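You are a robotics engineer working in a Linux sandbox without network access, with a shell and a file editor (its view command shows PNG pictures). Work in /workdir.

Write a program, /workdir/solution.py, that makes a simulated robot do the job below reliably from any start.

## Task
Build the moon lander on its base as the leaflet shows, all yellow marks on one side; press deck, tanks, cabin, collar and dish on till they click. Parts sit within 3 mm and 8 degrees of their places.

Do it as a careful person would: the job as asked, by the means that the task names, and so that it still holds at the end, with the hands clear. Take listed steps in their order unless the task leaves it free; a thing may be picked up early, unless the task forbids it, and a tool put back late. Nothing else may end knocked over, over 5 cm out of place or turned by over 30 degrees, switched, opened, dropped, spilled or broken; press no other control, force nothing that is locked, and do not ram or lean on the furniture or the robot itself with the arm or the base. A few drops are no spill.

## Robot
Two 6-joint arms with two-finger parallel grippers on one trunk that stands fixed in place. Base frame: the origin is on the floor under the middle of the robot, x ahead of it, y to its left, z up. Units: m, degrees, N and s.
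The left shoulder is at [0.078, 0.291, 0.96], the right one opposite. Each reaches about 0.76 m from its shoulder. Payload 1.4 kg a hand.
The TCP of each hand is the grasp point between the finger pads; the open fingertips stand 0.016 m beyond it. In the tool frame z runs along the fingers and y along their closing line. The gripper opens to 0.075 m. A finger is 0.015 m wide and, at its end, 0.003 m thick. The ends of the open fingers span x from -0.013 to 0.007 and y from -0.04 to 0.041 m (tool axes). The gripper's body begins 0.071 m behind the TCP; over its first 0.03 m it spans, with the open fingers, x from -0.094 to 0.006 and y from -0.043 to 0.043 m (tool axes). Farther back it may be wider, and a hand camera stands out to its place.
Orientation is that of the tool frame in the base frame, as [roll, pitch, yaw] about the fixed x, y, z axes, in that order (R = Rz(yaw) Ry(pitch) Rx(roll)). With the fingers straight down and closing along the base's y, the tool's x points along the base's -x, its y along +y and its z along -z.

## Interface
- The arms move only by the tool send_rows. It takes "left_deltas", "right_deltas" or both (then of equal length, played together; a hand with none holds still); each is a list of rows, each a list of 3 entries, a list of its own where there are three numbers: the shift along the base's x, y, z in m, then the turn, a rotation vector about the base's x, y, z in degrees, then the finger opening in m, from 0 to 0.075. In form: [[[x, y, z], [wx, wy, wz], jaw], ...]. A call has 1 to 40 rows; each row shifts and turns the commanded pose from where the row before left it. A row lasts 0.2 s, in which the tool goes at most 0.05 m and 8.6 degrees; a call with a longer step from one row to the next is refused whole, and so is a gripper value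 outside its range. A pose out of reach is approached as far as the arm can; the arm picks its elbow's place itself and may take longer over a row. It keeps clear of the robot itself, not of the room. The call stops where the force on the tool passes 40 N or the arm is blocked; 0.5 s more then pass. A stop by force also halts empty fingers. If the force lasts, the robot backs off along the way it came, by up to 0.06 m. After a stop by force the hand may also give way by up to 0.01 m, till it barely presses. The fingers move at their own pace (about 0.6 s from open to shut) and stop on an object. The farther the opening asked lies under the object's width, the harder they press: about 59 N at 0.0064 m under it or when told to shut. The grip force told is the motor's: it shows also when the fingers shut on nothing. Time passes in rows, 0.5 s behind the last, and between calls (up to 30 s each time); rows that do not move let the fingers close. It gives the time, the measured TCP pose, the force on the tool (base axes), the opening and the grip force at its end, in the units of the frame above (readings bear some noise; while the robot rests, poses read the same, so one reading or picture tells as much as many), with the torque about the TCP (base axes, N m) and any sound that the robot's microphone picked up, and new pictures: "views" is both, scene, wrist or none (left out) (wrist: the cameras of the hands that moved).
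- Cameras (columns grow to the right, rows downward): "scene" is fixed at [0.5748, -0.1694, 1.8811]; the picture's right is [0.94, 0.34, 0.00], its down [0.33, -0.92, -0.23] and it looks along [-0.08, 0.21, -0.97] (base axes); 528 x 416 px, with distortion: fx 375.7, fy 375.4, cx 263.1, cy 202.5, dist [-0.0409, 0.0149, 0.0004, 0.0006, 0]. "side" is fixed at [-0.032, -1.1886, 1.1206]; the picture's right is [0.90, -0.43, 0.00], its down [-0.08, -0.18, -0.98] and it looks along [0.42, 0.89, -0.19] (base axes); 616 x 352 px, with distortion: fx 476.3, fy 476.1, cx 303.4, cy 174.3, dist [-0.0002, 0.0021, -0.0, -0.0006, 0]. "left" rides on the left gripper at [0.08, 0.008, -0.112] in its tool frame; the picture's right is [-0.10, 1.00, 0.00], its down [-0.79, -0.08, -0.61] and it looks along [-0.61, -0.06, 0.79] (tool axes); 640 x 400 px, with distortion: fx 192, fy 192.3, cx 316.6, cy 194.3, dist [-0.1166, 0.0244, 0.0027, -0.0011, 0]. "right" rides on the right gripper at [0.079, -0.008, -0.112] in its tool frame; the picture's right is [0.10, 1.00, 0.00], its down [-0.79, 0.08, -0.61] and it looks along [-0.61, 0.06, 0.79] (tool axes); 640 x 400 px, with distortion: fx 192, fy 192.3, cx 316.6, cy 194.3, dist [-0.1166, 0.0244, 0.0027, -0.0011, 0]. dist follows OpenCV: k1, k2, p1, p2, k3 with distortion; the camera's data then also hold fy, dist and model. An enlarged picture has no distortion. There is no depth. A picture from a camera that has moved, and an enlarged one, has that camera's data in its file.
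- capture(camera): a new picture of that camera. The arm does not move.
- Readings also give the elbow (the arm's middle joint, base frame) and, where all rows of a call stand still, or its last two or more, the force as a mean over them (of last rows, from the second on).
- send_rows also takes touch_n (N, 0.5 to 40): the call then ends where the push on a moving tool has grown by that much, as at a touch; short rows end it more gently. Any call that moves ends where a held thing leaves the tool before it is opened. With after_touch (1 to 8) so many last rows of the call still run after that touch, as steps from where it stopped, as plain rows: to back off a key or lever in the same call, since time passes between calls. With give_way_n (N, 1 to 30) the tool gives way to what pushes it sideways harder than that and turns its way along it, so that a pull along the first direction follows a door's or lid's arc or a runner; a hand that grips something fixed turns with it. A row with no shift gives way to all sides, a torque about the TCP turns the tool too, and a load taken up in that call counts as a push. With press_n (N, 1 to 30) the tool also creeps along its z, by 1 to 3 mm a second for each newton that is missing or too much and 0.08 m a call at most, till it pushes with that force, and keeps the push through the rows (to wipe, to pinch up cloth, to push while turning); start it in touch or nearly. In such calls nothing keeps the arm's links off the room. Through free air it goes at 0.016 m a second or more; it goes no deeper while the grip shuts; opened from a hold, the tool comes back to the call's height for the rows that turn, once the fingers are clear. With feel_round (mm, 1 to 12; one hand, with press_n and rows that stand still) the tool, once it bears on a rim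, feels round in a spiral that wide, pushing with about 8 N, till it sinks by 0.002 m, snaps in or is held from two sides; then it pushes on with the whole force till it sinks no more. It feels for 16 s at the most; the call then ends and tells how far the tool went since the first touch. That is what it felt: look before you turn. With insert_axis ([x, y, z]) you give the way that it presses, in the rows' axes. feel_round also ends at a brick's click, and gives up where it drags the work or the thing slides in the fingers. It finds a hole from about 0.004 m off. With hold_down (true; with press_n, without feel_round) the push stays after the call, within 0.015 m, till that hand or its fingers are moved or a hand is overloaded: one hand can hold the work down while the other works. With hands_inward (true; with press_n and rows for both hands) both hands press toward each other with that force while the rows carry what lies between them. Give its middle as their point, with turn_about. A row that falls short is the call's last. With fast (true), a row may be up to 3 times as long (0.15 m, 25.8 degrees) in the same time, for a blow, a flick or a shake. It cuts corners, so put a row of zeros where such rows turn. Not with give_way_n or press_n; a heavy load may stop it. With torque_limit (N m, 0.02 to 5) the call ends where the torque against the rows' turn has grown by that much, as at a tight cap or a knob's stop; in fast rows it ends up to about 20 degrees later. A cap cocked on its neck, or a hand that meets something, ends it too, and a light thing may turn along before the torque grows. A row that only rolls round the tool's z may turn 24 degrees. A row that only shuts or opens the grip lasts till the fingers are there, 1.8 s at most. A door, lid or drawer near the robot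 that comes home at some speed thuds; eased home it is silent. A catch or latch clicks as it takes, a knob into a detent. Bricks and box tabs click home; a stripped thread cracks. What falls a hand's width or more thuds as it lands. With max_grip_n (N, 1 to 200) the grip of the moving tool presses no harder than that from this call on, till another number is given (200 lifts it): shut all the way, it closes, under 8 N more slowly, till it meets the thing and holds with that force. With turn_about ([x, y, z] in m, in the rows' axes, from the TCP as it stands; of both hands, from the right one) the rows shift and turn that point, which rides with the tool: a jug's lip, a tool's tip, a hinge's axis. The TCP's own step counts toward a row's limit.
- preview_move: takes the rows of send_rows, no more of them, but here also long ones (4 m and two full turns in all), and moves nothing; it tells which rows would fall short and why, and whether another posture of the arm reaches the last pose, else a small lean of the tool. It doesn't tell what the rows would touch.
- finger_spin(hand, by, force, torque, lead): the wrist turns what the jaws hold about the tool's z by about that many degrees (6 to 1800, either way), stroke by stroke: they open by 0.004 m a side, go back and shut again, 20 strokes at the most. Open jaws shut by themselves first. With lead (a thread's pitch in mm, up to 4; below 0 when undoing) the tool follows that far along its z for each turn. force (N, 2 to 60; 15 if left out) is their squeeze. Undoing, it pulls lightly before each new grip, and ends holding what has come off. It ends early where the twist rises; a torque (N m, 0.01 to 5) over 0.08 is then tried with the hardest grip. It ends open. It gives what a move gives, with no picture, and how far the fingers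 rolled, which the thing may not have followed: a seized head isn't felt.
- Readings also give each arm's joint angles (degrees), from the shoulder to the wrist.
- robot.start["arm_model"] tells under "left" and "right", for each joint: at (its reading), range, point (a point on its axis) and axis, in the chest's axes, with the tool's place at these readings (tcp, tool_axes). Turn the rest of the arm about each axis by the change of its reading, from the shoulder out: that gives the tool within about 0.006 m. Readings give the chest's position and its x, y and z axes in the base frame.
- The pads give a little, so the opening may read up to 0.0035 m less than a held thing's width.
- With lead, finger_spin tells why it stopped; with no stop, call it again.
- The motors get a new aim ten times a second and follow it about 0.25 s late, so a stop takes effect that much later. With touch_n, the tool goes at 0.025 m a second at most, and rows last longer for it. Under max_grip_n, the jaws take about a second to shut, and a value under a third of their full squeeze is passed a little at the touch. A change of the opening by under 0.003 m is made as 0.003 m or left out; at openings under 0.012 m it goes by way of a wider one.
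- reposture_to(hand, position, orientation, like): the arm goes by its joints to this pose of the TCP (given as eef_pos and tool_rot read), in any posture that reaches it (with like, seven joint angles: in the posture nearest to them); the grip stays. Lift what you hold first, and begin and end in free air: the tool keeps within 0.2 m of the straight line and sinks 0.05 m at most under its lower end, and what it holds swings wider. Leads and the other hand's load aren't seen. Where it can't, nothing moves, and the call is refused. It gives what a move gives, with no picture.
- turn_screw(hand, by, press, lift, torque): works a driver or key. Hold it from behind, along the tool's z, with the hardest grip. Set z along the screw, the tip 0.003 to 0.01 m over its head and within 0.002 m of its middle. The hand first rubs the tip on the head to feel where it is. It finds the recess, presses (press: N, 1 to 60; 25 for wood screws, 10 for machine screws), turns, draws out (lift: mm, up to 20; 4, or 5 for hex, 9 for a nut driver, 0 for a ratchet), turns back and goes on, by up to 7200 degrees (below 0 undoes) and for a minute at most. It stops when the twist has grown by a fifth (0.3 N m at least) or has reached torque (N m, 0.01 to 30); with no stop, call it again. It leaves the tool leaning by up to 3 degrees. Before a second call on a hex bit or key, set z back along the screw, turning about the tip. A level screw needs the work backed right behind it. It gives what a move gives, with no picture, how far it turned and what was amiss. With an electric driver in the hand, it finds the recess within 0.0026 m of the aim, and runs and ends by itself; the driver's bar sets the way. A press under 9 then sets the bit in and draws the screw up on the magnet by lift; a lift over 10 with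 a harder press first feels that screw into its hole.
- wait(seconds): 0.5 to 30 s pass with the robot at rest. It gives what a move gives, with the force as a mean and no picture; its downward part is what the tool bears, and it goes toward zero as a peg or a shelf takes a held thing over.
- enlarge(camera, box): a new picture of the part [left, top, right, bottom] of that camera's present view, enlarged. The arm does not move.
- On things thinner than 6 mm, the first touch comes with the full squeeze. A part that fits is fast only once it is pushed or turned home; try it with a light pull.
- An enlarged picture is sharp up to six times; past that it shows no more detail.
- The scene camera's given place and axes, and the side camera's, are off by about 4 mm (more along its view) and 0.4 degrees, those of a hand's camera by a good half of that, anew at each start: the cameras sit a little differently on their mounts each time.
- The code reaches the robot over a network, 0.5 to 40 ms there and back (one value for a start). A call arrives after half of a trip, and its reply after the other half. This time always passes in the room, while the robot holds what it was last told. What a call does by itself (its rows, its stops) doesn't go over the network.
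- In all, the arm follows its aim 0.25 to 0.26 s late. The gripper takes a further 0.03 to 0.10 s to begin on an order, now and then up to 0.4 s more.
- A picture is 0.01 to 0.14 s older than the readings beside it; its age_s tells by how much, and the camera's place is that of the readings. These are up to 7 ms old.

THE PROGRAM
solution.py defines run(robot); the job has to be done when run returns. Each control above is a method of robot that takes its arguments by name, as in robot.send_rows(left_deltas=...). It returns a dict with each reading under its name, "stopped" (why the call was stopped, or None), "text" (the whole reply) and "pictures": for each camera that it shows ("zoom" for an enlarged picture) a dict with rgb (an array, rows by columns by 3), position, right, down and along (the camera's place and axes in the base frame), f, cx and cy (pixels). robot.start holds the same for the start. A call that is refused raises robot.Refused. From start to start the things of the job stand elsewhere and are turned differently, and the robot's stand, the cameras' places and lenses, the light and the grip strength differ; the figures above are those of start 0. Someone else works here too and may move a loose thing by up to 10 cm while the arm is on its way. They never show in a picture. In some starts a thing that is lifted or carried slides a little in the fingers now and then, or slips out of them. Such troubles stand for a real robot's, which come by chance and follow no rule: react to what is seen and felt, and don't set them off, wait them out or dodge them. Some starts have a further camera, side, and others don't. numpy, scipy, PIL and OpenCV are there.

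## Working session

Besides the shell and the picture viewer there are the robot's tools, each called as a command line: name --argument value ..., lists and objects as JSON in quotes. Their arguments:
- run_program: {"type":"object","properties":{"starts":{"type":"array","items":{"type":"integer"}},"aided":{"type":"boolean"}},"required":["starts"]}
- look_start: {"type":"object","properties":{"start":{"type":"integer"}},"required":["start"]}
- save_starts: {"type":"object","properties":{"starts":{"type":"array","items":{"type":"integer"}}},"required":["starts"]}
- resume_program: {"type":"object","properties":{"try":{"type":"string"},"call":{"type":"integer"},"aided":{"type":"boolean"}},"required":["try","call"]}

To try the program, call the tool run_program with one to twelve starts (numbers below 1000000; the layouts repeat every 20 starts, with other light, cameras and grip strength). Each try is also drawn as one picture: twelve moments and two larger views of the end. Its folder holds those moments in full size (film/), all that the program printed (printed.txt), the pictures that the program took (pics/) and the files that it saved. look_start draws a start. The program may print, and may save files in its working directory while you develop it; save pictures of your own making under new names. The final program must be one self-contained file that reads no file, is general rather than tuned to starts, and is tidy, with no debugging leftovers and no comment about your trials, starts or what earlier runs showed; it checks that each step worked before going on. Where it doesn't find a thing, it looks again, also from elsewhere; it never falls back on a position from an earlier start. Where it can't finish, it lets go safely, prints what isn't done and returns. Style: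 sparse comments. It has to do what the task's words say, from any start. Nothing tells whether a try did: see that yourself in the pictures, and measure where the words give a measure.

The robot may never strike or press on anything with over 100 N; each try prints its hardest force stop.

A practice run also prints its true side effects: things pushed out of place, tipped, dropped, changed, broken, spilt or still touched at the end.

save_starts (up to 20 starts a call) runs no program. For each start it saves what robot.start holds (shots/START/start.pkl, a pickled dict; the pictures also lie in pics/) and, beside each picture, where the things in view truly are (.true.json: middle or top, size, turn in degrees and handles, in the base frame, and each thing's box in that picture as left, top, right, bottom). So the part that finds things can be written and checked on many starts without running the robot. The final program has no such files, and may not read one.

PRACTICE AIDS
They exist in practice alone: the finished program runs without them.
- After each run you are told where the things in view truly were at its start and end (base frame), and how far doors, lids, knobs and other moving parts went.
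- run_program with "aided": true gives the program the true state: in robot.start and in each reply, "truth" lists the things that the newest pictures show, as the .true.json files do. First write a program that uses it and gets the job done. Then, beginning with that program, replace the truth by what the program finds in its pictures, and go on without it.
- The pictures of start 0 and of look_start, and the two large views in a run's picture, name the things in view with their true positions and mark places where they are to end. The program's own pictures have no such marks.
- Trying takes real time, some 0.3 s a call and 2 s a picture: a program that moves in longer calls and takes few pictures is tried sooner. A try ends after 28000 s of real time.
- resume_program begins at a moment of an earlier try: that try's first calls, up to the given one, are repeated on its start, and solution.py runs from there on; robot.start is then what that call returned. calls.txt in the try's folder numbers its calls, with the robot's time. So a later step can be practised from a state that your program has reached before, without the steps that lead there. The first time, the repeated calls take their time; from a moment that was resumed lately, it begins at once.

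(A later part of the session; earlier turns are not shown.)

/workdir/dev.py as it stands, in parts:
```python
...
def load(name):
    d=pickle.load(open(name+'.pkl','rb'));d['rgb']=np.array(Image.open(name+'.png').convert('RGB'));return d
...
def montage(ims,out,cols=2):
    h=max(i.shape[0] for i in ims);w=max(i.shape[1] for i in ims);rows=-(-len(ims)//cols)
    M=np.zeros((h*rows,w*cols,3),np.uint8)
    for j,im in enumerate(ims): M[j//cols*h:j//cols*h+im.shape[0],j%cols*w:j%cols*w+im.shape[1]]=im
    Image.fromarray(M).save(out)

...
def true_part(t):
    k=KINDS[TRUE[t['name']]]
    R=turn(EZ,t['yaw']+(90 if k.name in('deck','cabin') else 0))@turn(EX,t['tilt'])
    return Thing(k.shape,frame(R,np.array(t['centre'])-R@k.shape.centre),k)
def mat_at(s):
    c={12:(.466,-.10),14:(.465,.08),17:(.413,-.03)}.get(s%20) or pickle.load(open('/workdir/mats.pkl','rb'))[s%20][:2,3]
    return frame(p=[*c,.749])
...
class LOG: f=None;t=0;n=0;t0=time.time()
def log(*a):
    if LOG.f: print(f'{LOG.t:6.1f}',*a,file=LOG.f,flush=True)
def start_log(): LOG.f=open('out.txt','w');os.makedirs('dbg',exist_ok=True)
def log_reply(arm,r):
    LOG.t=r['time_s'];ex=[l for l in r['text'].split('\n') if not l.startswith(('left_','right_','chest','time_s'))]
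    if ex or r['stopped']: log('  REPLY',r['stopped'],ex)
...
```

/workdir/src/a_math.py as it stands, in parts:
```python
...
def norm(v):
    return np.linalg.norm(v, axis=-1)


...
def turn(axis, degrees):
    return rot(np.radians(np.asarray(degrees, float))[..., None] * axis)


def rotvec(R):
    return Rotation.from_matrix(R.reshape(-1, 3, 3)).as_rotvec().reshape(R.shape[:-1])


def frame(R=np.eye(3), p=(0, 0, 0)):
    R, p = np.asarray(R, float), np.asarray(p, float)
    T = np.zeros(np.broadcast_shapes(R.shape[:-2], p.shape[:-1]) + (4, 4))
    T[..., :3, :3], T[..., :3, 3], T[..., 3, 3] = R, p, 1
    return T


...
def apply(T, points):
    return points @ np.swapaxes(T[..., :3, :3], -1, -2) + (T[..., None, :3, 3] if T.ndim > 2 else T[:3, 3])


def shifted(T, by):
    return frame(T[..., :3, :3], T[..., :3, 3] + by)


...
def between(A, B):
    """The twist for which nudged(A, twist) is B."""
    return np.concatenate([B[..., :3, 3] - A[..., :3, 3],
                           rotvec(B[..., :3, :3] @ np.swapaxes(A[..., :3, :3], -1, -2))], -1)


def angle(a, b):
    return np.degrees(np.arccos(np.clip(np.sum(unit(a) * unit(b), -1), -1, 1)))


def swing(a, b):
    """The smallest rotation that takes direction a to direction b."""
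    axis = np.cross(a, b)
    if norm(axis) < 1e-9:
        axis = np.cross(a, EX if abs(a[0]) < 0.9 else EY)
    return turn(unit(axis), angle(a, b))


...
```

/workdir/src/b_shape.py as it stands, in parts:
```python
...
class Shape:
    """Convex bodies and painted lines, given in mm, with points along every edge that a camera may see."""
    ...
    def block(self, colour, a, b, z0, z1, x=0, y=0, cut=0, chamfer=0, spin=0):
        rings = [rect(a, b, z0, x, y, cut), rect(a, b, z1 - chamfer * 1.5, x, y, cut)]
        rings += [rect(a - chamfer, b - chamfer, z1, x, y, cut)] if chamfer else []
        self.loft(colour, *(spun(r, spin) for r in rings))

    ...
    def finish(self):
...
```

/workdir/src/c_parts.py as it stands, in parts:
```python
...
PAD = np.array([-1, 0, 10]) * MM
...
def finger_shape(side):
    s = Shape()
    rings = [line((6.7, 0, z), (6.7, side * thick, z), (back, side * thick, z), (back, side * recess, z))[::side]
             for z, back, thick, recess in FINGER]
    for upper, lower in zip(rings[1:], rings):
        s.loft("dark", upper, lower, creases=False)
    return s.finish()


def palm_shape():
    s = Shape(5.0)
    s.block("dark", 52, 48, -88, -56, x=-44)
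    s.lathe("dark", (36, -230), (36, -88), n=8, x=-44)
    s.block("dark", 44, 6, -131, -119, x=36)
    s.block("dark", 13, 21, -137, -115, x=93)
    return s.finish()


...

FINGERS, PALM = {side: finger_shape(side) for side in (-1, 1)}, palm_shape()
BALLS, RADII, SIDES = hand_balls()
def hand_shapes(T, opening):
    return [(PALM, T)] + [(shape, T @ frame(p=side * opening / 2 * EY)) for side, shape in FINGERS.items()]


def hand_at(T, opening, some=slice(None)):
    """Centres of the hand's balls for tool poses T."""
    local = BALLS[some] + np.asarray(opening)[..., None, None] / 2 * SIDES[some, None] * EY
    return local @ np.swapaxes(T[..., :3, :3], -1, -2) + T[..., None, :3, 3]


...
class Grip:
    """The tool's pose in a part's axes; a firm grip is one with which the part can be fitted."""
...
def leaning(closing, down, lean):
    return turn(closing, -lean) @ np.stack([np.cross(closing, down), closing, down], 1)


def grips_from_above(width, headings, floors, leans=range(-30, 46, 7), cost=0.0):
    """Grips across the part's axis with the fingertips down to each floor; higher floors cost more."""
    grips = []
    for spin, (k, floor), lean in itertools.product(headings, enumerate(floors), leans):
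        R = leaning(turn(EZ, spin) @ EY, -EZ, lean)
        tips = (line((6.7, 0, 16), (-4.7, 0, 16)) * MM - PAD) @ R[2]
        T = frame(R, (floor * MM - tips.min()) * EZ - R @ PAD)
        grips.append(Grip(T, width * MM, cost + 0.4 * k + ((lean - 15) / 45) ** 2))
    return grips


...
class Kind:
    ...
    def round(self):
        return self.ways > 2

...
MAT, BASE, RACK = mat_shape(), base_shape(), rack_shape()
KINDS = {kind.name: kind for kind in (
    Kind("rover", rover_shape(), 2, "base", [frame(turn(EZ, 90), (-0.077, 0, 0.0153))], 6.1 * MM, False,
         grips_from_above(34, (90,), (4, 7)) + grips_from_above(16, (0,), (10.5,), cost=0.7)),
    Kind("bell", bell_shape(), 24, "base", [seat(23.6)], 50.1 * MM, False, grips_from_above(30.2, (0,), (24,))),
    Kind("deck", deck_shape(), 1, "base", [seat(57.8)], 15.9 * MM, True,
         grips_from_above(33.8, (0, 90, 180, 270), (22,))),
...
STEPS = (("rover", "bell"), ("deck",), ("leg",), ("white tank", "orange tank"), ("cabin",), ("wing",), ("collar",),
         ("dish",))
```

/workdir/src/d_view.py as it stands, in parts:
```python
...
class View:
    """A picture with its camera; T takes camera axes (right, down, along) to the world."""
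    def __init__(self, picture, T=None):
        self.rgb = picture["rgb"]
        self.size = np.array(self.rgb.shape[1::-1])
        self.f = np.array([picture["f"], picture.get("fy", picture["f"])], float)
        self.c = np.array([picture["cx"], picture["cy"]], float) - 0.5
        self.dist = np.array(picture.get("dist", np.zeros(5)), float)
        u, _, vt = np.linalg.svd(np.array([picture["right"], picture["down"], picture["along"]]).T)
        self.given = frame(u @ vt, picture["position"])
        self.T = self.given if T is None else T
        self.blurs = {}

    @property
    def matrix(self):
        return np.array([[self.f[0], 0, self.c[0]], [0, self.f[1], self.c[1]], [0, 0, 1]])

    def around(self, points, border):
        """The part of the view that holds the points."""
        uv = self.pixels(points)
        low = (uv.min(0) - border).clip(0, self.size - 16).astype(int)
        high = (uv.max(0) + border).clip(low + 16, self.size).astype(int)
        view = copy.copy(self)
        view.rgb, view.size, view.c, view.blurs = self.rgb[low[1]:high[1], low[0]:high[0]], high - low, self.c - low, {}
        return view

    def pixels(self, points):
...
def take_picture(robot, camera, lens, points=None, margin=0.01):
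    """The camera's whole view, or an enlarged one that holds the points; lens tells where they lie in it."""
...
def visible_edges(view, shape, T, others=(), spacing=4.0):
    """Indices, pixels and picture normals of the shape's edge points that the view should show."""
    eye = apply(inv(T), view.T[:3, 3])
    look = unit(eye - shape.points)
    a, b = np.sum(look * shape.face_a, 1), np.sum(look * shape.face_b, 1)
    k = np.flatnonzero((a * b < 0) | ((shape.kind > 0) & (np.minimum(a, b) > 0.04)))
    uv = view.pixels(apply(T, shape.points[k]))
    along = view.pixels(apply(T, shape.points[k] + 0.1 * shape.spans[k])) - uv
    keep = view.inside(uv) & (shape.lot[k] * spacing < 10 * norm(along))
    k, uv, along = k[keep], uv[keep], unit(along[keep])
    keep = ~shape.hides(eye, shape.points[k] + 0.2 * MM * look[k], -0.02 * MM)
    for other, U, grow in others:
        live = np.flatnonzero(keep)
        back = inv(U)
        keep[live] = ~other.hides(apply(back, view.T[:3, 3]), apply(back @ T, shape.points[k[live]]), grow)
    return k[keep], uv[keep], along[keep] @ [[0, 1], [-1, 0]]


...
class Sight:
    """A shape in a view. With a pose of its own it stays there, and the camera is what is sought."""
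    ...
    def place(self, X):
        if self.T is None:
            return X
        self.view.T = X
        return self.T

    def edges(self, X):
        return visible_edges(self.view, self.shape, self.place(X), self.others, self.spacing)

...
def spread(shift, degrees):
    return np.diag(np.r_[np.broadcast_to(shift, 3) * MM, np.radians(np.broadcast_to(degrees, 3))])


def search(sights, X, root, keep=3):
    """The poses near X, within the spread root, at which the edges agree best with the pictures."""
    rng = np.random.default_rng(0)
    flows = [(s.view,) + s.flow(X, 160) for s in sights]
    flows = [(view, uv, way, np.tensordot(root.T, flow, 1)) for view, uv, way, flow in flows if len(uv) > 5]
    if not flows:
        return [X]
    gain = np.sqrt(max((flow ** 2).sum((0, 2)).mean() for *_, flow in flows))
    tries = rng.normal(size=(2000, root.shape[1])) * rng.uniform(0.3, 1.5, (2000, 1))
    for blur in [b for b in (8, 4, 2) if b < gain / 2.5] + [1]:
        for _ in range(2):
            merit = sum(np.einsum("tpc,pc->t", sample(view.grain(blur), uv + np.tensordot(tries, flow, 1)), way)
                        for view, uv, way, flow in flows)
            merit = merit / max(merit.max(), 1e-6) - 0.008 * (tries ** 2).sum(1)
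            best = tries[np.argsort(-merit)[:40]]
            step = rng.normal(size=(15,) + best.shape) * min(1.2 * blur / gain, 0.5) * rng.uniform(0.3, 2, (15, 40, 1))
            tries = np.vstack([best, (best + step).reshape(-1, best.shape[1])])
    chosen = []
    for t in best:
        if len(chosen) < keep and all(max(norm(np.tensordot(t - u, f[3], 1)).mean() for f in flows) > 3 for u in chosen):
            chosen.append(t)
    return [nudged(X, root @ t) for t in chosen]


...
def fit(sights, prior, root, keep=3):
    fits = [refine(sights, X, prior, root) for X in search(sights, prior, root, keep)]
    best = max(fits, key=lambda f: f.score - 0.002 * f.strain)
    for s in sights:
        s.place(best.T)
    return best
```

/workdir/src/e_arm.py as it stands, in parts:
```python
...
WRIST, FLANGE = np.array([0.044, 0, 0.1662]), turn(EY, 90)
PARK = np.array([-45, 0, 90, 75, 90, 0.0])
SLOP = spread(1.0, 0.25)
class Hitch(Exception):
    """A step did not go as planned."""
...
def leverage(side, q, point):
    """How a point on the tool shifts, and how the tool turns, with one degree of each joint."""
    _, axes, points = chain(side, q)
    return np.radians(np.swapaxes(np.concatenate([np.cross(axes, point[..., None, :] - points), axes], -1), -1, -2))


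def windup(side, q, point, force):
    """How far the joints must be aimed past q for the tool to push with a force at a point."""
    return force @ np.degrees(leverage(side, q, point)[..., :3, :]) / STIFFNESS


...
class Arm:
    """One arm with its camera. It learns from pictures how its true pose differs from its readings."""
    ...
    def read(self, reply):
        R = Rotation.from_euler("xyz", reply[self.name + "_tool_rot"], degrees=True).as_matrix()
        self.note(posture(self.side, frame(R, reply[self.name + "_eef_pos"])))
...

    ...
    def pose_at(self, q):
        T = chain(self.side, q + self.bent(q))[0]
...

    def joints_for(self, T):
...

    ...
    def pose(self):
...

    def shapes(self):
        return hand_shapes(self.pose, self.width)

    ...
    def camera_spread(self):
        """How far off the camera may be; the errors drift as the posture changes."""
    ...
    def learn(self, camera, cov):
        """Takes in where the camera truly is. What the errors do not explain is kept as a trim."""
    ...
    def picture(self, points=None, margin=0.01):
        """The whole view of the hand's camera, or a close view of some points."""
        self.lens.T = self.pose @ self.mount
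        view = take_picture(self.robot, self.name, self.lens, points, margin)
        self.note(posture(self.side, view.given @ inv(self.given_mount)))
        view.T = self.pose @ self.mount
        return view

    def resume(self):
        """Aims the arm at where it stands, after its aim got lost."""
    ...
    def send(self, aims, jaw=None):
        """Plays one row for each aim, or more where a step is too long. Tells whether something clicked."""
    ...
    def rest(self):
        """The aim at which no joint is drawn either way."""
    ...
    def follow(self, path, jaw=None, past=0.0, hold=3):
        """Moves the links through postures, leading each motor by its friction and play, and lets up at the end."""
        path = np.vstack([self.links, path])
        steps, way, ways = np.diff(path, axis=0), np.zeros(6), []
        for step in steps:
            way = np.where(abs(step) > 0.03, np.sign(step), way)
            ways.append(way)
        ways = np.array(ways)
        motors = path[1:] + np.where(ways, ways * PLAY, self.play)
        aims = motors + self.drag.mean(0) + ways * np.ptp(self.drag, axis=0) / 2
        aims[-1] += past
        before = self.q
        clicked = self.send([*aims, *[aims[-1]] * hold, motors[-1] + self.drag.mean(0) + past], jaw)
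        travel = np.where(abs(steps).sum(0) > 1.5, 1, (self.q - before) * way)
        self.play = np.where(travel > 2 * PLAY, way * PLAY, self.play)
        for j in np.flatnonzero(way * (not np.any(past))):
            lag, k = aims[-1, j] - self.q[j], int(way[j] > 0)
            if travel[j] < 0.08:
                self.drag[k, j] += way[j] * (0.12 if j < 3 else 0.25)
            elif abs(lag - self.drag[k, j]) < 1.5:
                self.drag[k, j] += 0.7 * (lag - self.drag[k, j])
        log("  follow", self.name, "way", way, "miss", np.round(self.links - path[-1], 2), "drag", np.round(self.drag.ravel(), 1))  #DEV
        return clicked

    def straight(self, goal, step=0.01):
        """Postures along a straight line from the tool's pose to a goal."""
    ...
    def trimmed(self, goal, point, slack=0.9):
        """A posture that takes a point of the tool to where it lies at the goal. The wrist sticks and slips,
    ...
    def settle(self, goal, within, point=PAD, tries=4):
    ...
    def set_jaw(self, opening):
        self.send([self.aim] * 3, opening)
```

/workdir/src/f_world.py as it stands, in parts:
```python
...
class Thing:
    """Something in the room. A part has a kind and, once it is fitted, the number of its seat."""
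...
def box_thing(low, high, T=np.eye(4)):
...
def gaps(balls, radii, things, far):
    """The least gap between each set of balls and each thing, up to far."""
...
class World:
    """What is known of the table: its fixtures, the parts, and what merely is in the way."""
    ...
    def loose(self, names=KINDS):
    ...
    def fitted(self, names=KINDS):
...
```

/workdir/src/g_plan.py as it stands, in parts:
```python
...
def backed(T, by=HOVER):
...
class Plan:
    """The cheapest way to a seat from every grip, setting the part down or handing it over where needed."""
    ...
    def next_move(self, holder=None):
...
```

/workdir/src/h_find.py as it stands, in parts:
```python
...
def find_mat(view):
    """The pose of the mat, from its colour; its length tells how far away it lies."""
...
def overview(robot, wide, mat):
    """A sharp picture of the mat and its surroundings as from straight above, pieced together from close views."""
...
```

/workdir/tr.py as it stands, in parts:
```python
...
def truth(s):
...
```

run_program --starts '[20]'

```text
start 20: the program ran to its end; ended at 15 s after 33 calls; force stops 0; side effects: none; picture: runs/009_start20/film.png
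truly, at the start (base frame, m): engine bell middle [0.404, 0.196, 0.766], turned -93.0 degrees; landing leg middle [0.406, -0.183, 0.758], turned 109.0 degrees; landing leg middle [0.596, -0.08, 0.758], turned 4.0 degrees; landing leg middle [0.573, -0.314, 0.754], turned 19.0 degrees; landing leg middle [0.573, -0.2, 0.758], turned -42.0 degrees; solar wing middle [0.502, -0.077, 0.756], turned -11.0 degrees; solar wing middle [0.391, 0.036, 0.756], turned -84.0 degrees; moon rover middle [0.508, -0.267, 0.758], turned -28.0 degrees; descent deck middle [0.62, 0.285, 0.774], turned -4.0 degrees; orange lander tank middle [0.703, 0.469, 0.753], turned -83.0 degrees; orange lander tank middle [0.393, 0.283, 0.763], turned 44.0 degrees; white lander tank middle [0.408, 0.472, 0.763], turned 117.0 degrees; white lander tank middle [0.409, 0.375, 0.763], turned 52.0 degrees; crew cabin middle [0.541, 0.458, 0.772], turned -169.0 degrees; docking collar middle [0.444, -0.288, 0.759], turned 121.0 degrees; dish antenna middle [0.503, -0.203, 0.761], turned 28.0 degrees
truly, at the end (base frame, m): engine bell middle [0.404, 0.196, 0.766], turned -93.0 degrees; landing leg middle [0.406, -0.183, 0.758], turned 109.0 degrees; landing leg middle [0.596, -0.08, 0.758], turned 4.0 degrees; landing leg middle [0.573, -0.314, 0.754], turned 19.0 degrees; landing leg middle [0.573, -0.2, 0.758], turned -42.0 degrees; solar wing middle [0.502, -0.077, 0.756], turned -11.0 degrees; solar wing middle [0.391, 0.036, 0.756], turned -84.0 degrees; moon rover middle [0.508, -0.267, 0.758], turned -28.0 degrees; descent deck middle [0.62, 0.285, 0.774], turned -4.0 degrees; orange lander tank middle [0.703, 0.469, 0.753], turned -83.0 degrees; orange lander tank middle [0.393, 0.283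, 0.763], turned 44.0 degrees; white lander tank middle [0.408, 0.472, 0.763], turned 117.0 degrees; white lander tank middle [0.409, 0.375, 0.763], turned 52.0 degrees; crew cabin middle [0.541, 0.458, 0.772], turned -169.0 degrees; docking collar middle [0.444, -0.288, 0.759], turned 121.0 degrees; dish antenna middle [0.503, -0.203, 0.761], turned 28.0 degrees
```

```bash
cd /workdir; cat runs/009_start20/out.txt; python -c "
from dev import *
d=pickle.load(open('runs/009_start20/survey.pkl','rb'))
ims=[v.rgb for v,_,_ in d['D'].values()]
M=np.hstack([cv2.resize(i,None,fx=.5,fy=.5) for i in ims]);W=d['whole'].rgb
Image.fromarray(np.vstack([W[:,:1920],M])).resize((1536,880)).save('v/a.png')"
```

```text
   3.9   REPLY None ["left joints allow a turn about the tool's z of: [120.0, -120.0]"]
   3.9   follow left way [-1. -1.  1. -1. -1. -1.] miss [-0.19 -0.41  0.48 -0.37  0.09 -0.  ] drag [-0.2 -1.2 -1.1 -0.7 -0.7 -0.5  0.3  1.5  0.8  1.   0.6  0.5]
   5.0   REPLY None ["left joints allow a turn about the tool's z of: [120.0, -120.0]"]
   6.3   REPLY None ["left joints allow a turn about the tool's z of: [120.0, -120.0]"]
   7.6   REPLY None ["left joints allow a turn about the tool's z of: [120.0, -120.0]"]
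  10.8   REPLY None ["right joints allow a turn about the tool's z of: [120.0, -120.0]"]
  10.8   follow right way [-1. -1. -1.  1. -1.  1.] miss [ 0.44 -0.66 -0.03  0.3   0.15  0.09] drag [-0.6 -1.  -1.1 -1.  -0.7 -0.5  0.3  1.5  1.1  0.8  0.6  0.4]
  11.9   REPLY None ["right joints allow a turn about the tool's z of: [120.0, -120.0]"]
  13.3   REPLY None ["right joints allow a turn about the tool's z of: [120.0, -120.0]"]
  14.6   REPLY None ["right joints allow a turn about the tool's z of: [120.0, -120.0]"]
  14.6 [0.5099 0.0978 0.7391] -0.014714237344916196
```

View /workdir/v/a.png

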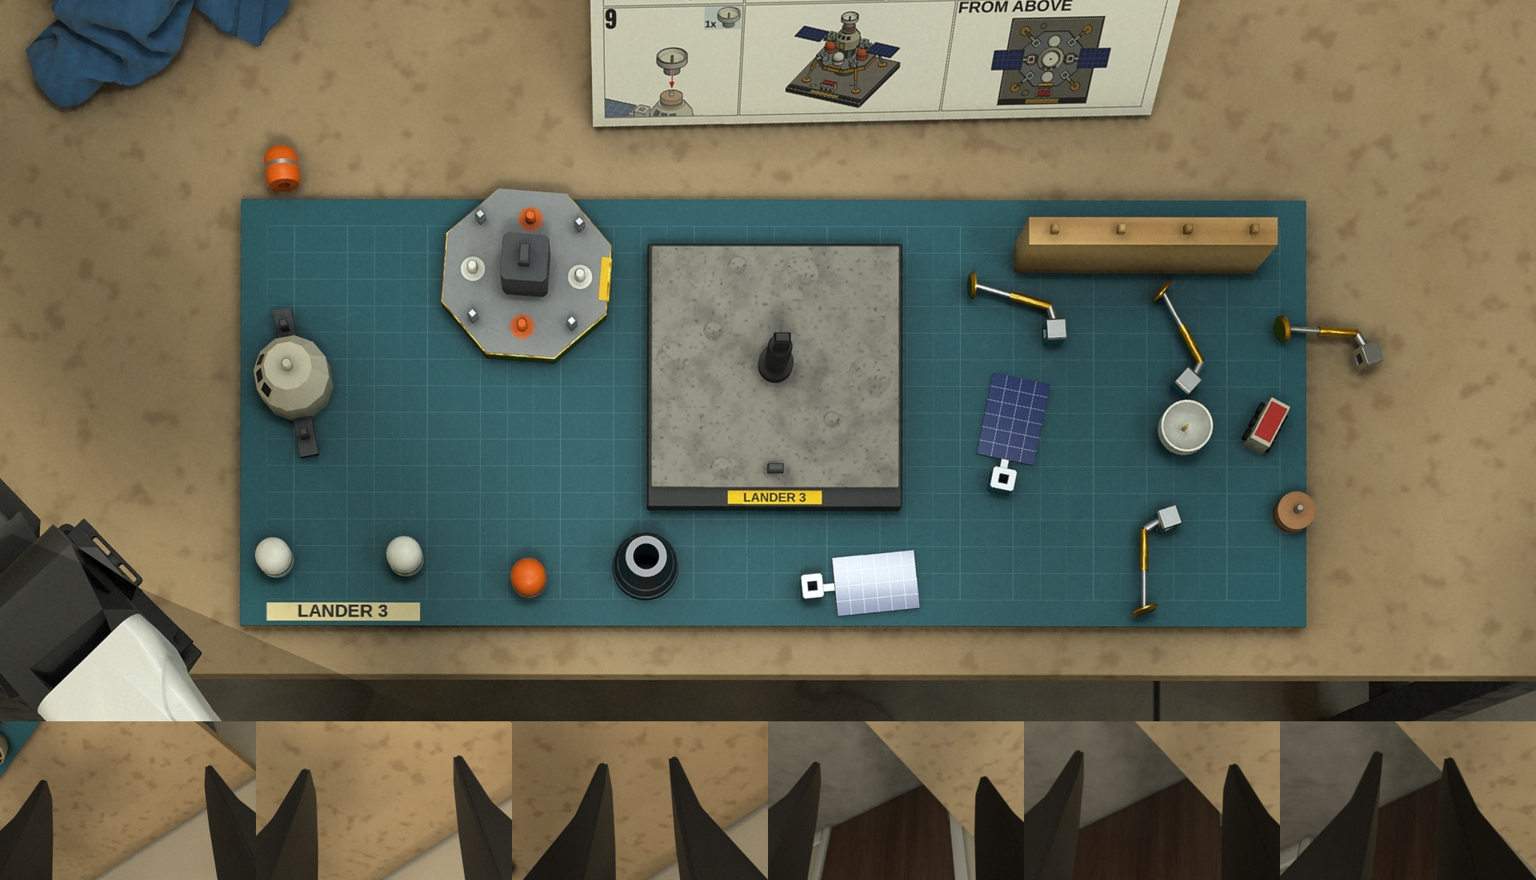

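```bash
cd /workdir; python - <<'EOF'
p='/workdir/src/d_view.py';s=open(p).read()
s=s.replace('''        self.blurs = {}

    @property''','''        self.blurs, self.riders = {}, []

    @property''')
s=s.replace('''    for other, U, grow in others:
''','''    for other, U, grow in [*others, *((other, view.T @ U, grow) for other, U, grow in view.riders)]:
''')
s=s.replace('''def search(sights''','''def hinged(T, pivot, shift, degrees):
    """The spread of a pose T that may shift along, and turn about, the axes of a pivot."""
    R = pivot[:3, :3]
    return np.block([[R, np.cross(R.T, T[:3, 3] - pivot[:3, 3]).T], [0 * R, R]]) @ spread(shift, degrees)


def search(sights''')
s=s.replace('''        s.place(best.T)
    return best''','''        s.place(best.T)
    log_fit(sights, prior, root, best)  #DEV
    return best''')
open(p,'w').write(s)
p='/workdir/src/e_arm.py';s=open(p).read()
s=s.replace("PARK = np.array([-45,","PARK = np.array([-65,")
s=s.replace('''        view.T = self.pose @ self.mount
        return view
''','''        view.T = self.pose @ self.mount
        view.riders = [(shape, inv(view.T) @ T, 0.001 if shape in FINGERS.values() else 0.004) for shape, T in self.shapes()]
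        return view
''')
s=s.replace('''    def shapes(self):''','''    @property
    def load(self):
        """The pose of the part in the hand."""
        return self.pose @ inv(self.grip.T)

    def shapes(self):''')
s=s.replace('''        self.send([self.aim] * 3, opening)''','''        self.send([self.aim] * 2, opening)''')
open(p,'w').write(s)
p='/workdir/src/c_parts.py';s=open(p).read()
s=s.replace("leans=range(-30, 46, 7)","leans=(-30, -20, -10, 0, 8, 16, 23, 29, 35, 40, 45, 50)")
open(p,'w').write(s)
p='/workdir/dev.py';s=open(p).read()
s=s.replace("if not l.startswith(('left_','right_','chest','time_s'))","if not l.startswith(('left_','right_','chest','time_s','left joints allow','right joints allow','truth'))")
s+='''
NAMES={MAT:'mat',BASE:'base',RACK:'rack',PALM:'palm',FINGERS[1]:'f1',FINGERS[-1]:'f-1',**{k.shape:n for n,k in KINDS.items()}}
SHAPES={n:s for s,n in NAMES.items()}
def log_fit(sights,prior,root,best):
    if not LOG.f or not getattr(LOG,'fits',1): return
    LOG.n+=1;d=between(prior,best.T);nm=lambda L:[(NAMES[s],T,g) for s,T,g in L if s in NAMES]
    log(f'  fit#{LOG.n}','+'.join(NAMES[s.shape] for s in sights),'cam' if sights[0].T is not None else 'obj',f'score {best.score:.2f} n {best.count} strain {best.strain:.1f}',np.round(d[:3]/MM,1),np.round(np.degrees(d[3:]),1))
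    views=list({id(s.view):s.view for s in sights}.values())
    if views[0].size[0]>700: return
    S=[(views.index(s.view),NAMES[s.shape],nm(s.others),s.T,s.spacing) for s in sights]
    V=[dict(png=cv2.imencode('.webp',v.rgb,[cv2.IMWRITE_WEBP_QUALITY,97])[1],f=v.f,c=v.c,dist=v.dist,T=v.T,size=v.size,given=v.given,riders=nm(v.riders)) for v in views]
    pickle.dump((V,S,prior,root,best.T),open(f'dbg/{LOG.n}.pkl','wb'))
def load_fit(run,n):
    V,S,prior,root,X=pickle.load(open(glob.glob(f'/workdir/runs/{run}*/dbg/{n}.pkl')[0],'rb'));views=[];un=lambda L:[(SHAPES[s],T,g) for s,T,g in L]
    for d in V:
        v=View.__new__(View);v.__dict__.update(d);v.rgb=cv2.imdecode(d['png'],1);v.blurs={};v.riders=un(d['riders']);views.append(v)
    return [Sight(views[i],SHAPES[n],un(o),T,sp) for i,n,o,T,sp in S],prior,root,X
def draw_fit(sights,X,gain=1.5,im=None,col=(255,0,255)):
    v=sights[0].view
    if im is None: im=np.clip(v.rgb*float(gain),0,255).astype(np.uint8)
    for s in sights:
        if s.view is v:
            for u in np.round(s.edges(X)[1]).astype(int): im[u[1]:u[1]+2,u[0]:u[0]+2]=col
    return im
'''
open(p,'w').write(s)
EOF
cat > sf.py <<'EOF'
# sf.py run cols scale n[+m] ...   draws logged fits
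from dev import *
run,cols,scale=sys.argv[1],int(sys.argv[2]),float(sys.argv[3]);ims=[]
for a in sys.argv[4:]:
    im=None
    for n,col in zip(a.split('+'),((255,0,255),(255,255,0),(0,255,0))):
        S,prior,root,X=load_fit(run,n.rstrip('r'));im=draw_fit(S,X,im=im,col=col) if n[-1]!='r' else np.clip(S[0].view.rgb*1.5,0,255).astype(np.uint8)
    cv2.putText(im,a,(4,18),0,.6,(255,255,255),2);ims.append(cv2.resize(im,None,fx=scale,fy=scale,interpolation=cv2.INTER_AREA))
montage(ims,'v/a.png',cols)
EOF
cat > src/i_work.py <<'EOF'


# ---------------------------------------------------------------- moving and looking

def raised(T, by):
    return shifted(T, by * EZ)


class Handling:
    """Moves the arms among the things, and measures with their cameras."""

    def __init__(self, robot):
        self.robot, self.world = robot, None
        self.arms = [Arm(robot, name) for name in HANDS]

    def other(self, arm):
        return self.arms[self.arms[0] is arm]

    def carried(self):
        for arm in self.arms:
            if arm.part:
                arm.part.T = arm.load

    def route(self, arm, q, jaw):
        """Postures that lead to q, with the least detour that keeps clear of everything."""
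        self.carried()
        things = self.world.things(arm.part) + [Thing(*item) for item in self.other(arm).shapes()]
        balls, radii = hand_at(np.eye(4), jaw)[::2], RADII[::2]
        balls, radii = np.vstack([balls, BALLS[SIDES == 0]]), np.r_[radii, RADII[SIDES == 0]]
        if arm.part:
            points = apply(inv(arm.grip.T), arm.part.shape.points[arm.part.shape.lot < 80 / len(arm.part.shape.lot)])
            balls, radii = np.vstack([balls, points]), np.r_[radii, np.zeros(len(points))]
        detours = [np.array([-out, -up, 0, 0, 0, 0.0]) for out in (0, 20) for up in (0, 4, 8, 14, 22, 32)]
        best = -np.inf, None
        for first, last in sorted(itertools.product(detours, detours), key=lambda pair: abs(np.array(pair)).sum()):
            corners = [arm.links, arm.links + first, q + last, q]
            path = np.vstack([corners[:1]] + [np.linspace(a, b, int((abs(b - a) / [3, 2.2, 3, 6, 6, 7]).max()) + 2)[1:]
                                              for a, b in zip(corners, corners[1:]) if (a != b).any()])
            at = apply(arm.pose_at(path), balls)
            gap = gaps(at, radii, things, 0.03).min(1)
            need = [0.7 * gap[k] + 0.25 * norm(at - at[k]).min(1) for k in (0, -1)]
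            spare = (gap - np.minimum(np.min(need, 0), 0.028)).min()
            if spare > best[0]:
                best = spare, path[1:]
            if spare > -0.001:
                break
        log("  route", arm.name, "spare", round(best[0] / MM, 1), "rows", len(best[1]), first[:2], last[:2])  #DEV
        if best[0] < -0.022:
            raise Hitch(f"the {arm.name} arm finds no free way")
        return best[1]

    def park(self, arm):
        if abs(arm.q - PARK).max() > 5:
            arm.trim = np.eye(4)
            arm.follow(self.route(arm, PARK, arm.width), hold=0)

    def travel(self, arm, T, jaw=None, alone=True):
        if alone:
            self.park(self.other(arm))
        arm.trim = np.eye(4)
        q = arm.joints_for(T)
        if not np.isfinite(q).all():
            raise Hitch(f"the {arm.name} arm cannot reach")
        arm.follow(self.route(arm, q, arm.width if jaw is None else jaw), jaw)

    def blockers(self, arm, *but):
        """What may hide something from an arm's camera, apart from its own hand."""
        things = [self.world.base, self.world.rack] + self.world.parts
        return ([(t.shape, t.T, 0.0 if t.seat is not None or not t.kind else 0.001) for t in things
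                 if t and t not in but and t is not arm.part]
                + [(shape, T, 0.001) for shape, T in self.other(arm).shapes()])

    def locate(self, arm, view, things, root=None, least=0.25):
        """Finds where the arm's camera is, by things whose places are known."""
        self.carried()
        riders = view.riders
        if arm.part:
            view.riders = riders + [(arm.part.shape, inv(view.T) @ arm.load, 0.001)]
        sights = [Sight(view, t.shape, self.blockers(arm, t), t.T) for t in things]
        prior, own = view.T, arm.camera_spread()
        for scale in (1, 2.5):
            found = fit(sights, prior, scale * (own if root is None else root))
            if found.score > least:
                arm.learn(found.T, 4 * found.cov if root is None else spread(50, 20) ** 2)
                view.riders = riders
                return found
            view.T = prior
        raise Hitch(f"the {arm.name} camera does not show what it should")

    def orient(self, arm):
        self.locate(arm, arm.picture(), self.world.fixtures + self.world.fitted(["deck"]))

    def calibrate(self, arm):
        """Finds how the camera sits on the hand, by the fingers."""
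        tips = np.array([[0, y * arm.width / 2, z] for y in (-1, 1) for z in (0.016, -0.02)])
        view = arm.picture(apply(arm.pose, tips), 0.012)
        view.riders = []
        sights = [Sight(view, shape, [], T) for shape, T in hand_shapes(np.eye(4), arm.width)[1:]]
        found = fit(sights, arm.mount, spread(2.5, 0)[:, :3])
        if found.score > 0.35:
            arm.mount = found.T

    def inspect(self, arm, part, shift=3.0, degrees=4.0):
        """Measures a part that lies free."""
        view = arm.picture(part.corners, 0.004 * shift)
        level = angle(part.T[:3, 2], EZ) < 3
        root = hinged(part.T, frame(p=part.centre), [shift, shift, 1 if level else 2],
                      [1 if level else degrees] * 2 + [degrees])
        found = fit([Sight(view, part.shape, self.blockers(arm, part))], part.T, root)
        if found.score < 0.3:
            raise Hitch(f"the {part.kind.name} is not where it was")
        part.T = found.T

    def measure_load(self, arm, view=None, scale=1.0):
        """Measures how the part sits in the fingers."""
        self.carried()
        part = arm.part
        view = view or arm.picture(part.corners, 0.008)
        for wider in (scale, 3):
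            root = hinged(part.T, arm.pose @ frame(p=PAD), np.multiply([1.5, 0.8, 1.5], wider), np.multiply([2.5, 4, 2.5], wider))
            found = fit([Sight(view, part.shape, self.blockers(arm))], part.T, root)
            if found.score > 0.3:
                part.T, arm.grip = found.T, Grip(inv(found.T) @ arm.pose, arm.grip.width, 0.0, arm.grip.firm)
                return
        raise Hitch(f"the {part.kind.name} is not seen in the hand")

    def close(self, arm, part, grip):
        arm.set_jaw(0)
        log("  closed on", round(arm.width / MM, 1), "of", round(grip.width / MM, 1))  #DEV
        if not max(grip.width - 0.0045, 0.0007) < arm.width < grip.width + 0.003:
            raise Hitch(f"the fingers missed the {part.kind.name}")
        held = inv(arm.pose) @ part.T
        planned = inv(grip.T)
        held = frame(swing(held[:3, :3] @ planned[1, :3], EY)) @ held
        held = shifted(held, -apply(held @ grip.T, PAD)[1] * EY)
        arm.part, arm.grip = part, Grip(inv(held), grip.width, 0.0, grip.firm)

    def let_go(self, arm, opening):
        self.carried()
        arm.send([arm.rest()] * 2)
        arm.set_jaw(opening)
        arm.part = arm.grip = None

    def lift(self, arm, by=HOVER):
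        arm.follow(arm.straight(raised(arm.pose, by)), hold=1)


# ---------------------------------------------------------------- the steps of a plan

class Steps(Handling):

    def pick(self, part, move):
        arm, grip = move.arm, move.grip
        part.T = move.T
        self.travel(arm, raised(part.T @ grip.T, HOVER), move.opening)
        self.orient(arm)
        self.inspect(arm, part)
        goal = part.T @ grip.T
        if norm(between(arm.pose, goal)[:2]) > 0.003:
            arm.follow(arm.straight(raised(goal, HOVER - 0.005)), hold=1)
        arm.follow(arm.straight(raised(goal, 0.004), 0.007))
        self.inspect(arm, part, 1.5, 2.0)
        arm.settle(part.T @ grip.T, 0.0013)
        self.close(arm, part, grip)
        self.lift(arm)
        self.measure_load(arm)

    def set_down(self, part, move):
        arm = move.arm
        self.travel(arm, raised(move.T @ arm.grip.T, HOVER))
        self.orient(arm)
        self.measure_load(arm)
        goal = move.T @ arm.grip.T
        arm.follow(arm.straight(raised(goal, 0.004), 0.007))
        self.sink(arm, apply(arm.load, part.shape.corners)[:, 2].min() - self.world.mat.T[2, 3] + 0.002)
        self.let_go(arm, move.opening)
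        part.T = shifted(move.T, between(move.T, part.T)[:3] * [1, 1, 0])
        self.lift(arm)

    def sink(self, arm, by):
        """Lowers the hand by the shoulder alone, so that the wrist stays as it is."""
        step = -by / leverage(arm.side, arm.links, arm.pose[:3, 3])[2, 1] * np.eye(6)[1]
        return arm.follow(arm.links + step * np.linspace(0, 1, int(by / 0.003) + 2)[1:, None])

    def hand_over(self, part, move):
        taker, giver, grip = move.arm, self.other(move.arm), move.grip
        self.travel(giver, move.T @ giver.grip.T)
        self.measure_load(giver)
        self.travel(taker, backed(part.T @ grip.T), move.opening, alone=False)
        marks = [part] + [Thing(*item) for item in giver.shapes()[1:]]
        for back, shift in ((0.014, 5.0), (0.0, 1.5), (0.0, 1.0)):
            view = taker.picture(part.corners, 0.004 * shift + 0.004)
            self.locate(taker, view, marks[:1], hinged(view.T, frame(p=part.centre), shift, 0.7 * shift))
            goal = backed(part.T @ grip.T, back)
            if norm(between(taker.pose, goal)[:3]) > 0.005:
                taker.follow(taker.straight(goal, 0.006))
            taker.settle(goal, 0.0012)
        self.close(taker, part, grip)
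        giver.part = None
        self.let_go(giver, giver.grip.width + 0.008)
        giver.follow(giver.straight(backed(giver.pose)), hold=0)
        self.park(giver)
        self.measure_load(taker)

    def study(self, arm, seat):
        """Measures seat and part in one picture; gives the part's pose in the axes of the seat."""
        self.carried()
        part, carrier = arm.part, self.world.carrier(arm.part.kind)
        socket = apply(part.T, part.shape.corners[norm(part.shape.corners[:, :2]) < 0.07])
        view = arm.picture(np.vstack([socket, seat[:3, 3]]), 0.016)
        below = [self.world.carrier(carrier.kind)] if carrier.kind and carrier.kind.round else []
        self.locate(arm, view, [carrier] + below)
        self.measure_load(arm, view, 0.6)
        found = inv(seat) @ part.T
        log("  STUDY", np.round(found[:3, 3] / MM, 2), np.round(np.degrees(rotvec(found[:3, :3])), 1), "F", arm.force)  #DEV
        return found

    def align(self, arm, seat):
        """Brings the socket to where lowering the shoulder takes it onto the peg."""
        kind = arm.part.kind
        top = apply(seat, kind.peg * EZ)
        for attempt in range(9):
            found = self.study(arm, seat)
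            mouth = arm.load[:3, 3]
            J = leverage(arm.side, arm.links, mouth)[:3, :3]
            slant = J[:, 1] / J[2, 1]
            height = mouth[2] - top[2]
            miss = (mouth - top - (height + 0.0007) * slant)[:2]
            turned = np.degrees(norm(rotvec(found[:3, :3])[:2 if kind.round else 3]))
            log("  miss", np.round(miss / MM, 2), "height", round(height / MM, 1), "turned", round(turned, 1))  #DEV
            if norm(miss) < (0.45 + 0.07 * attempt) * MM and turned < 2 + 0.15 * attempt and height < 0.009:
                break
            goal = shifted(seat, top - seat[:3, 3] + 0.0055 * slant) @ arm.grip.T
            if height > 0.012 or turned > 1.8 + 0.15 * attempt:
                arm.follow(arm.straight(raised(goal, 0.002), 0.006))
                continue
            flat = J[:2] - np.outer(slant[:2], J[2])
            step = np.zeros(6)
            step[[0, 2]] = np.linalg.solve(flat[:, [0, 2]], -miss)
            step[:3] *= norm(flat.T) * abs(step[:3]) > 0.00025
            after = height + J[2] @ step[:3]
            if not 0.002 < after < 0.008:
                step[1] = (0.005 - after) / J[2, 1]
            arm.follow([arm.links + step])
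        return height

    def push(self, arm, seat, force, start=0.0):
        """Aims the part at its seat, and then past it so that it pushes with a force."""
        mouth = apply(inv(arm.pose), arm.load[:3, 3])
        q = arm.trimmed(shifted(arm.load, seat[:3, 3] - arm.load[:3, 3]) @ arm.grip.T, mouth, 180)
        lead = q + arm.drag.mean(0) + np.ptp(arm.drag, axis=0) / 2 * np.eye(6)[1]
        past = windup(arm.side, q, seat[:3, 3], -EZ)
        aims = [*np.linspace(arm.aim, lead, 4)[1:], *(lead + f * past for f in np.arange(start, force + 0.1, 2.0))]
        clicked = arm.send(aims + aims[-1:])
        log("  pushed", force, "clicked", clicked, "F", arm.force)  #DEV
        return clicked

    def fit(self, part, move):
        arm, kind, seat = move.arm, part.kind, move.T
        self.travel(arm, raised(seat, kind.peg + 0.025) @ arm.grip.T)
        self.orient(arm)
        for attempt in range(4):
            height = self.align(arm, seat)
            self.sink(arm, height + 0.0045)
            found = self.study(arm, seat)
            if found[2, 3] < kind.peg - 0.0012:
                break
            self.sink(arm, 0.006)
            found = self.study(arm, seat)
            if found[2, 3] < kind.peg - 0.0012:
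                break
            self.lift(arm, 0.008)
        else:
            raise Hitch(f"the {kind.name} does not find its peg")
        if found[2, 3] > 0.014:
            arm.follow(arm.straight(raised(seat, 0.004) @ arm.grip.T, 0.004))
            found = self.study(arm, seat)
        for force in (4, 14, 22, 30) if kind.clicks else (4, 8):
            clicked = self.push(arm, seat, force)
            found = self.study(arm, seat)
            if clicked or not kind.clicks and found[2, 3] < 0.001:
                break
        arm.send(np.linspace(arm.aim, arm.rest(), 4)[1:])
        self.let_go(arm, move.opening)
        part.T, part.seat = seat, move.seat
        self.lift(arm)
        view = arm.picture(part.corners, 0.012)
        found = fit([Sight(view, part.shape, self.blockers(arm, part))], seat, spread(1.5, 2))
EOF
cat > solution.py <<'EOF'
import sys; sys.path.insert(0,'/workdir')
from dev import *
import traceback
ONLY=None
def run(robot):
    start_log();B=Steps(robot)
    for a in B.arms: a.resume();a.follow([PARK],0.05,hold=0)
    wide=take_picture(robot,'scene',None);mat=find_mat(wide);whole=overview(robot,wide,mat)
    wide.blurs={};pickle.dump(dict(wide=wide,mat=mat,whole=whole,truth=robot.start.get('truth')),open('survey.pkl','wb'))
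    w=B.world=World(Thing(MAT,mat),Thing(BASE,mat@frame(p=[.03,0,0])),Thing(RACK,mat@frame(p=[.115,-.27,0])))
    w.clutter=[box_thing((0,-.3,0),(.01,.25,.25),mat@frame(turn(EY,35),[.19,0,-.009]))]
    whole.T=fit([Sight(whole,t.shape,[],t.T) for t in w.fixtures],whole.T,spread(6,.4)).T
    s=int(os.getcwd().split('start')[-1].split('_')[0]);shift=mat[:3,3]-mat_at(s)[:3,3]
    from tr import truth
    for t in truth(s%20):
        p=true_part(t);p.T=shifted(p.T,shift);f=fit([Sight(whole.around(p.corners,50),p.shape)],p.T,hinged(p.T,frame(p=p.centre),[6,6,.5],[.5,.5,3] if t['tilt']==0 else 8));p.T=f.T;w.parts.append(p)
    whole.blurs={}
    try:
      for a in B.arms:
        B.travel(a,frame(leaning(turn(EZ,a.side*15)@EY,-EZ,20),apply(mat,np.array([-.03,-.16*a.side,.13]))),0.05);B.calibrate(a);B.orient(a)
      for step in STEPS:
        for part in w.loose(step):
            if ONLY and part.kind.name not in ONLY or part.kind.name=='leg': continue
            holder=None;P=Plan(w,B.arms,part,[])
            while part.seat is None:
                m=P.next_move(holder)
                if m is None: log('NO PLAN',part.kind.name);break
                log('==',part.kind.name,m.verb,m.arm.name,round(m.cost,1),'q',np.round(m.arm.joints_for(m.T@m.grip.T)))
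                getattr(B,m.verb.replace(' ','_'))(part,m)
                holder=m.arm if m.arm.part else None
    except Hitch: log(traceback.format_exc())
    log('cpu',time.process_time(),'real',time.time()-LOG.t0)
EOF
python -c "import solution"
```

```text
(no output)
```

run_program --starts '[8]' --aided true

```text
start 8: the program ran to its end; ended at 18 s after 30 calls; force stops 0; side effects: none; picture: runs/010_start8/film.png
truly, at the start (base frame, m): engine bell middle [0.281, 0.077, 0.766], turned 78.0 degrees; landing leg middle [0.513, -0.228, 0.783], turned -120.0 degrees; landing leg middle [0.386, -0.255, 0.758], turned -79.0 degrees; landing leg middle [0.515, -0.294, 0.783], turned -180.0 degrees; landing leg middle [0.514, -0.384, 0.754], turned -122.0 degrees; solar wing middle [0.417, -0.17, 0.756], turned -80.0 degrees; solar wing middle [0.292, -0.024, 0.756], turned 122.0 degrees; moon rover middle [0.31, -0.278, 0.758], turned -42.0 degrees; descent deck middle [0.485, 0.195, 0.774], turned -90.0 degrees; orange lander tank middle [0.4, 0.376, 0.763], turned -49.0 degrees; orange lander tank middle [0.319, 0.263, 0.763], turned 124.0 degrees; white lander tank middle [0.346, 0.45, 0.754], turned 3.0 degrees; white lander tank middle [0.29, 0.217, 0.763], turned 167.0 degrees; crew cabin middle [0.589, 0.447, 0.763], turned -5.0 degrees; docking collar middle [0.324, -0.356, 0.759], turned 15.0 degrees; dish antenna middle [0.39, -0.396, 0.761], turned -141.0 degrees
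truly, at the end (base frame, m): engine bell middle [0.281, 0.077, 0.766], turned 78.0 degrees; landing leg middle [0.513, -0.228, 0.783], turned -120.0 degrees; landing leg middle [0.386, -0.255, 0.758], turned -79.0 degrees; landing leg middle [0.515, -0.294, 0.783], turned -180.0 degrees; landing leg middle [0.514, -0.384, 0.754], turned -122.0 degrees; solar wing middle [0.417, -0.17, 0.756], turned -80.0 degrees; solar wing middle [0.292, -0.024, 0.756], turned 122.0 degrees; moon rover middle [0.31, -0.278, 0.758], turned -42.0 degrees; descent deck middle [0.485, 0.195, 0.774], turned -90.0 degrees; orange lander tank middle [0.4, 0.376, 0.763], turned -49.0 degrees; orange lander tank middle [0.319, 0.263, 0.763], turned 124.0 degrees; white lander tank middle [0.346, 0.45, 0.754], turned 3.0 degrees; white lander tank middle [0.29, 0.217, 0.763], turned 167.0 degrees; crew cabin middle [0.589, 0.447, 0.763], turned -5.0 degrees; docking collar middle [0.324, -0.356, 0.759], turned 15.0 degrees; dish antenna middle [0.39, -0.396, 0.761], turned -141.0 degrees
```

```bash
cd /workdir; grep -v "obj score" runs/010_start8/out.txt | cut -c1-200
```

```text
   4.1   follow left way [-1. -1.  1. -1.  1. -1.] miss [ 0.05  0.13 -0.03  0.1   0.83  0.61] drag [-0.4 -1.6 -1.1 -1.1 -0.6 -0.9  0.3  1.5  1.1  1.   0.   0.5]
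   8.2   follow right way [-1. -1. -1.  1.  1. -1.] miss [ 0.48 -0.15 -1.02 -0.12  0.71  0.83] drag [-0.7 -1.4 -0.4 -1.  -0.6 -1.1  0.3  1.5  1.1  1.1  0.1  0.5]
   8.2   fit#2 mat+base+rack cam score 0.58 n 10431 strain 1.4 [ 4.5 -3.7 -0.3] [ 0.2  0.2 -0. ]
   8.2   route left spare 2.0 rows 30 [0. 0.] [0. 0.]
  18.0   follow left way [ 1.  1.  1. -1.  1.  1.] miss [-0.    0.7  -0.06  0.29 -0.62  0.06] drag [-0.4 -1.6 -1.1 -1.3 -0.6 -0.9  0.3  1.   1.2  1.   0.5  0.5]
  18.0   fit#19 f-1+f1 cam score 0.67 n 132 strain 2.9 [ 4.3 -0.1  0.2] [0. 0. 0.]
  18.0   fit#20 mat+base+rack cam score 0.00 n 0 strain 0.0 [0. 0. 0.] [0. 0. 0.]
  18.0   fit#21 mat+base+rack cam score 0.00 n 0 strain 0.0 [0. 0. 0.] [0. 0. 0.]
  18.0 Traceback (most recent call last):
  File "solution.py", line 20, in run
    B.travel(a,frame(leaning(turn(EZ,a.side*15)@EY,-EZ,20),apply(mat,np.array([-.03,-.16*a.side,.13]))),0.05);B.calibrate(a);B.orient(a)
                                                                                                                             ~~~~~~~~^^^
  File "/workdir/src/i_work.py", line 91, in orient
    self.locate(arm, arm.picture(), self.world.fixtures + self.world.fitted(["deck"]))
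    ~~~~~~~~~~~^^^^^^^^^^^^^^^^^^^^^^^^^^^^^^^^^^^^^^^^^^^^^^^^^^^^^^^^^^^^^^^^^^^^^^^
  File "/workdir/src/i_work.py", line 88, in locate
    raise Hitch(f"the {arm.name} camera does not show what it should")
dev.Hitch: the left camera does not show what it should

  18.0 cpu 2.470024329 real 19.40843415260315
```

```bash
cd /workdir; python - <<'EOF'
p='/workdir/src/c_parts.py';s=open(p).read()
s=s.replace('''    s.block("dark", 44, 6, -131, -119, x=36)
    s.block("dark", 13, 21, -137, -115, x=93)
    return s.finish()
''','''    return s.finish()


def camera_shape():
    s = Shape(5.0)
    s.block("dark", 44, 6, -131, -119, x=36)
    s.block("dark", 13, 21, -137, -111, x=89)
    return s.finish()
''')
s=s.replace("FINGERS, PALM = {side: finger_shape(side) for side in (-1, 1)}, palm_shape()","FINGERS, PALM, CAMERA = {side: finger_shape(side) for side in (-1, 1)}, palm_shape(), camera_shape()")
s=s.replace("return [(PALM, T)] + [(shape, T @ frame(p=side * opening / 2 * EY)) for side, shape in FINGERS.items()]","return [(shape, T @ frame(p=side * opening / 2 * EY)) for side, shape in FINGERS.items()] + [(PALM, T), (CAMERA, T)]")
open(p,'w').write(s)
p='/workdir/src/e_arm.py';s=open(p).read()
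s=s.replace("view.riders = [(shape, inv(view.T) @ T, 0.001 if shape in FINGERS.values() else 0.004) for shape, T in self.shapes()]","view.riders = [(shape, inv(view.T) @ T, grow * MM) for (shape, T), grow in zip(self.shapes(), (0.8, 0.8, 4))]")
s=s.replace('''            elif abs(lag - self.drag[k, j]) < 1.5:''','''            elif abs(lag - self.drag[k, j]) < 1.5 and (j < 3 or travel[j] == 1):''')
open(p,'w').write(s)
p='/workdir/src/i_work.py';s=open(p).read()
s=s.replace("arm.width)[1:]]","arm.width)[:2]]").replace("giver.shapes()[1:]]","giver.shapes()[:2]]").replace("[3, 2.2, 3, 6, 6, 7]","[4.5, 2.8, 4, 7, 7, 8]")
open(p,'w').write(s)
p='/workdir/dev.py';s=open(p).read()
s=s.replace("PALM:'palm',","PALM:'palm',CAMERA:'camera',")
open(p,'w').write(s)
EOF
```

```text
(no output)
```

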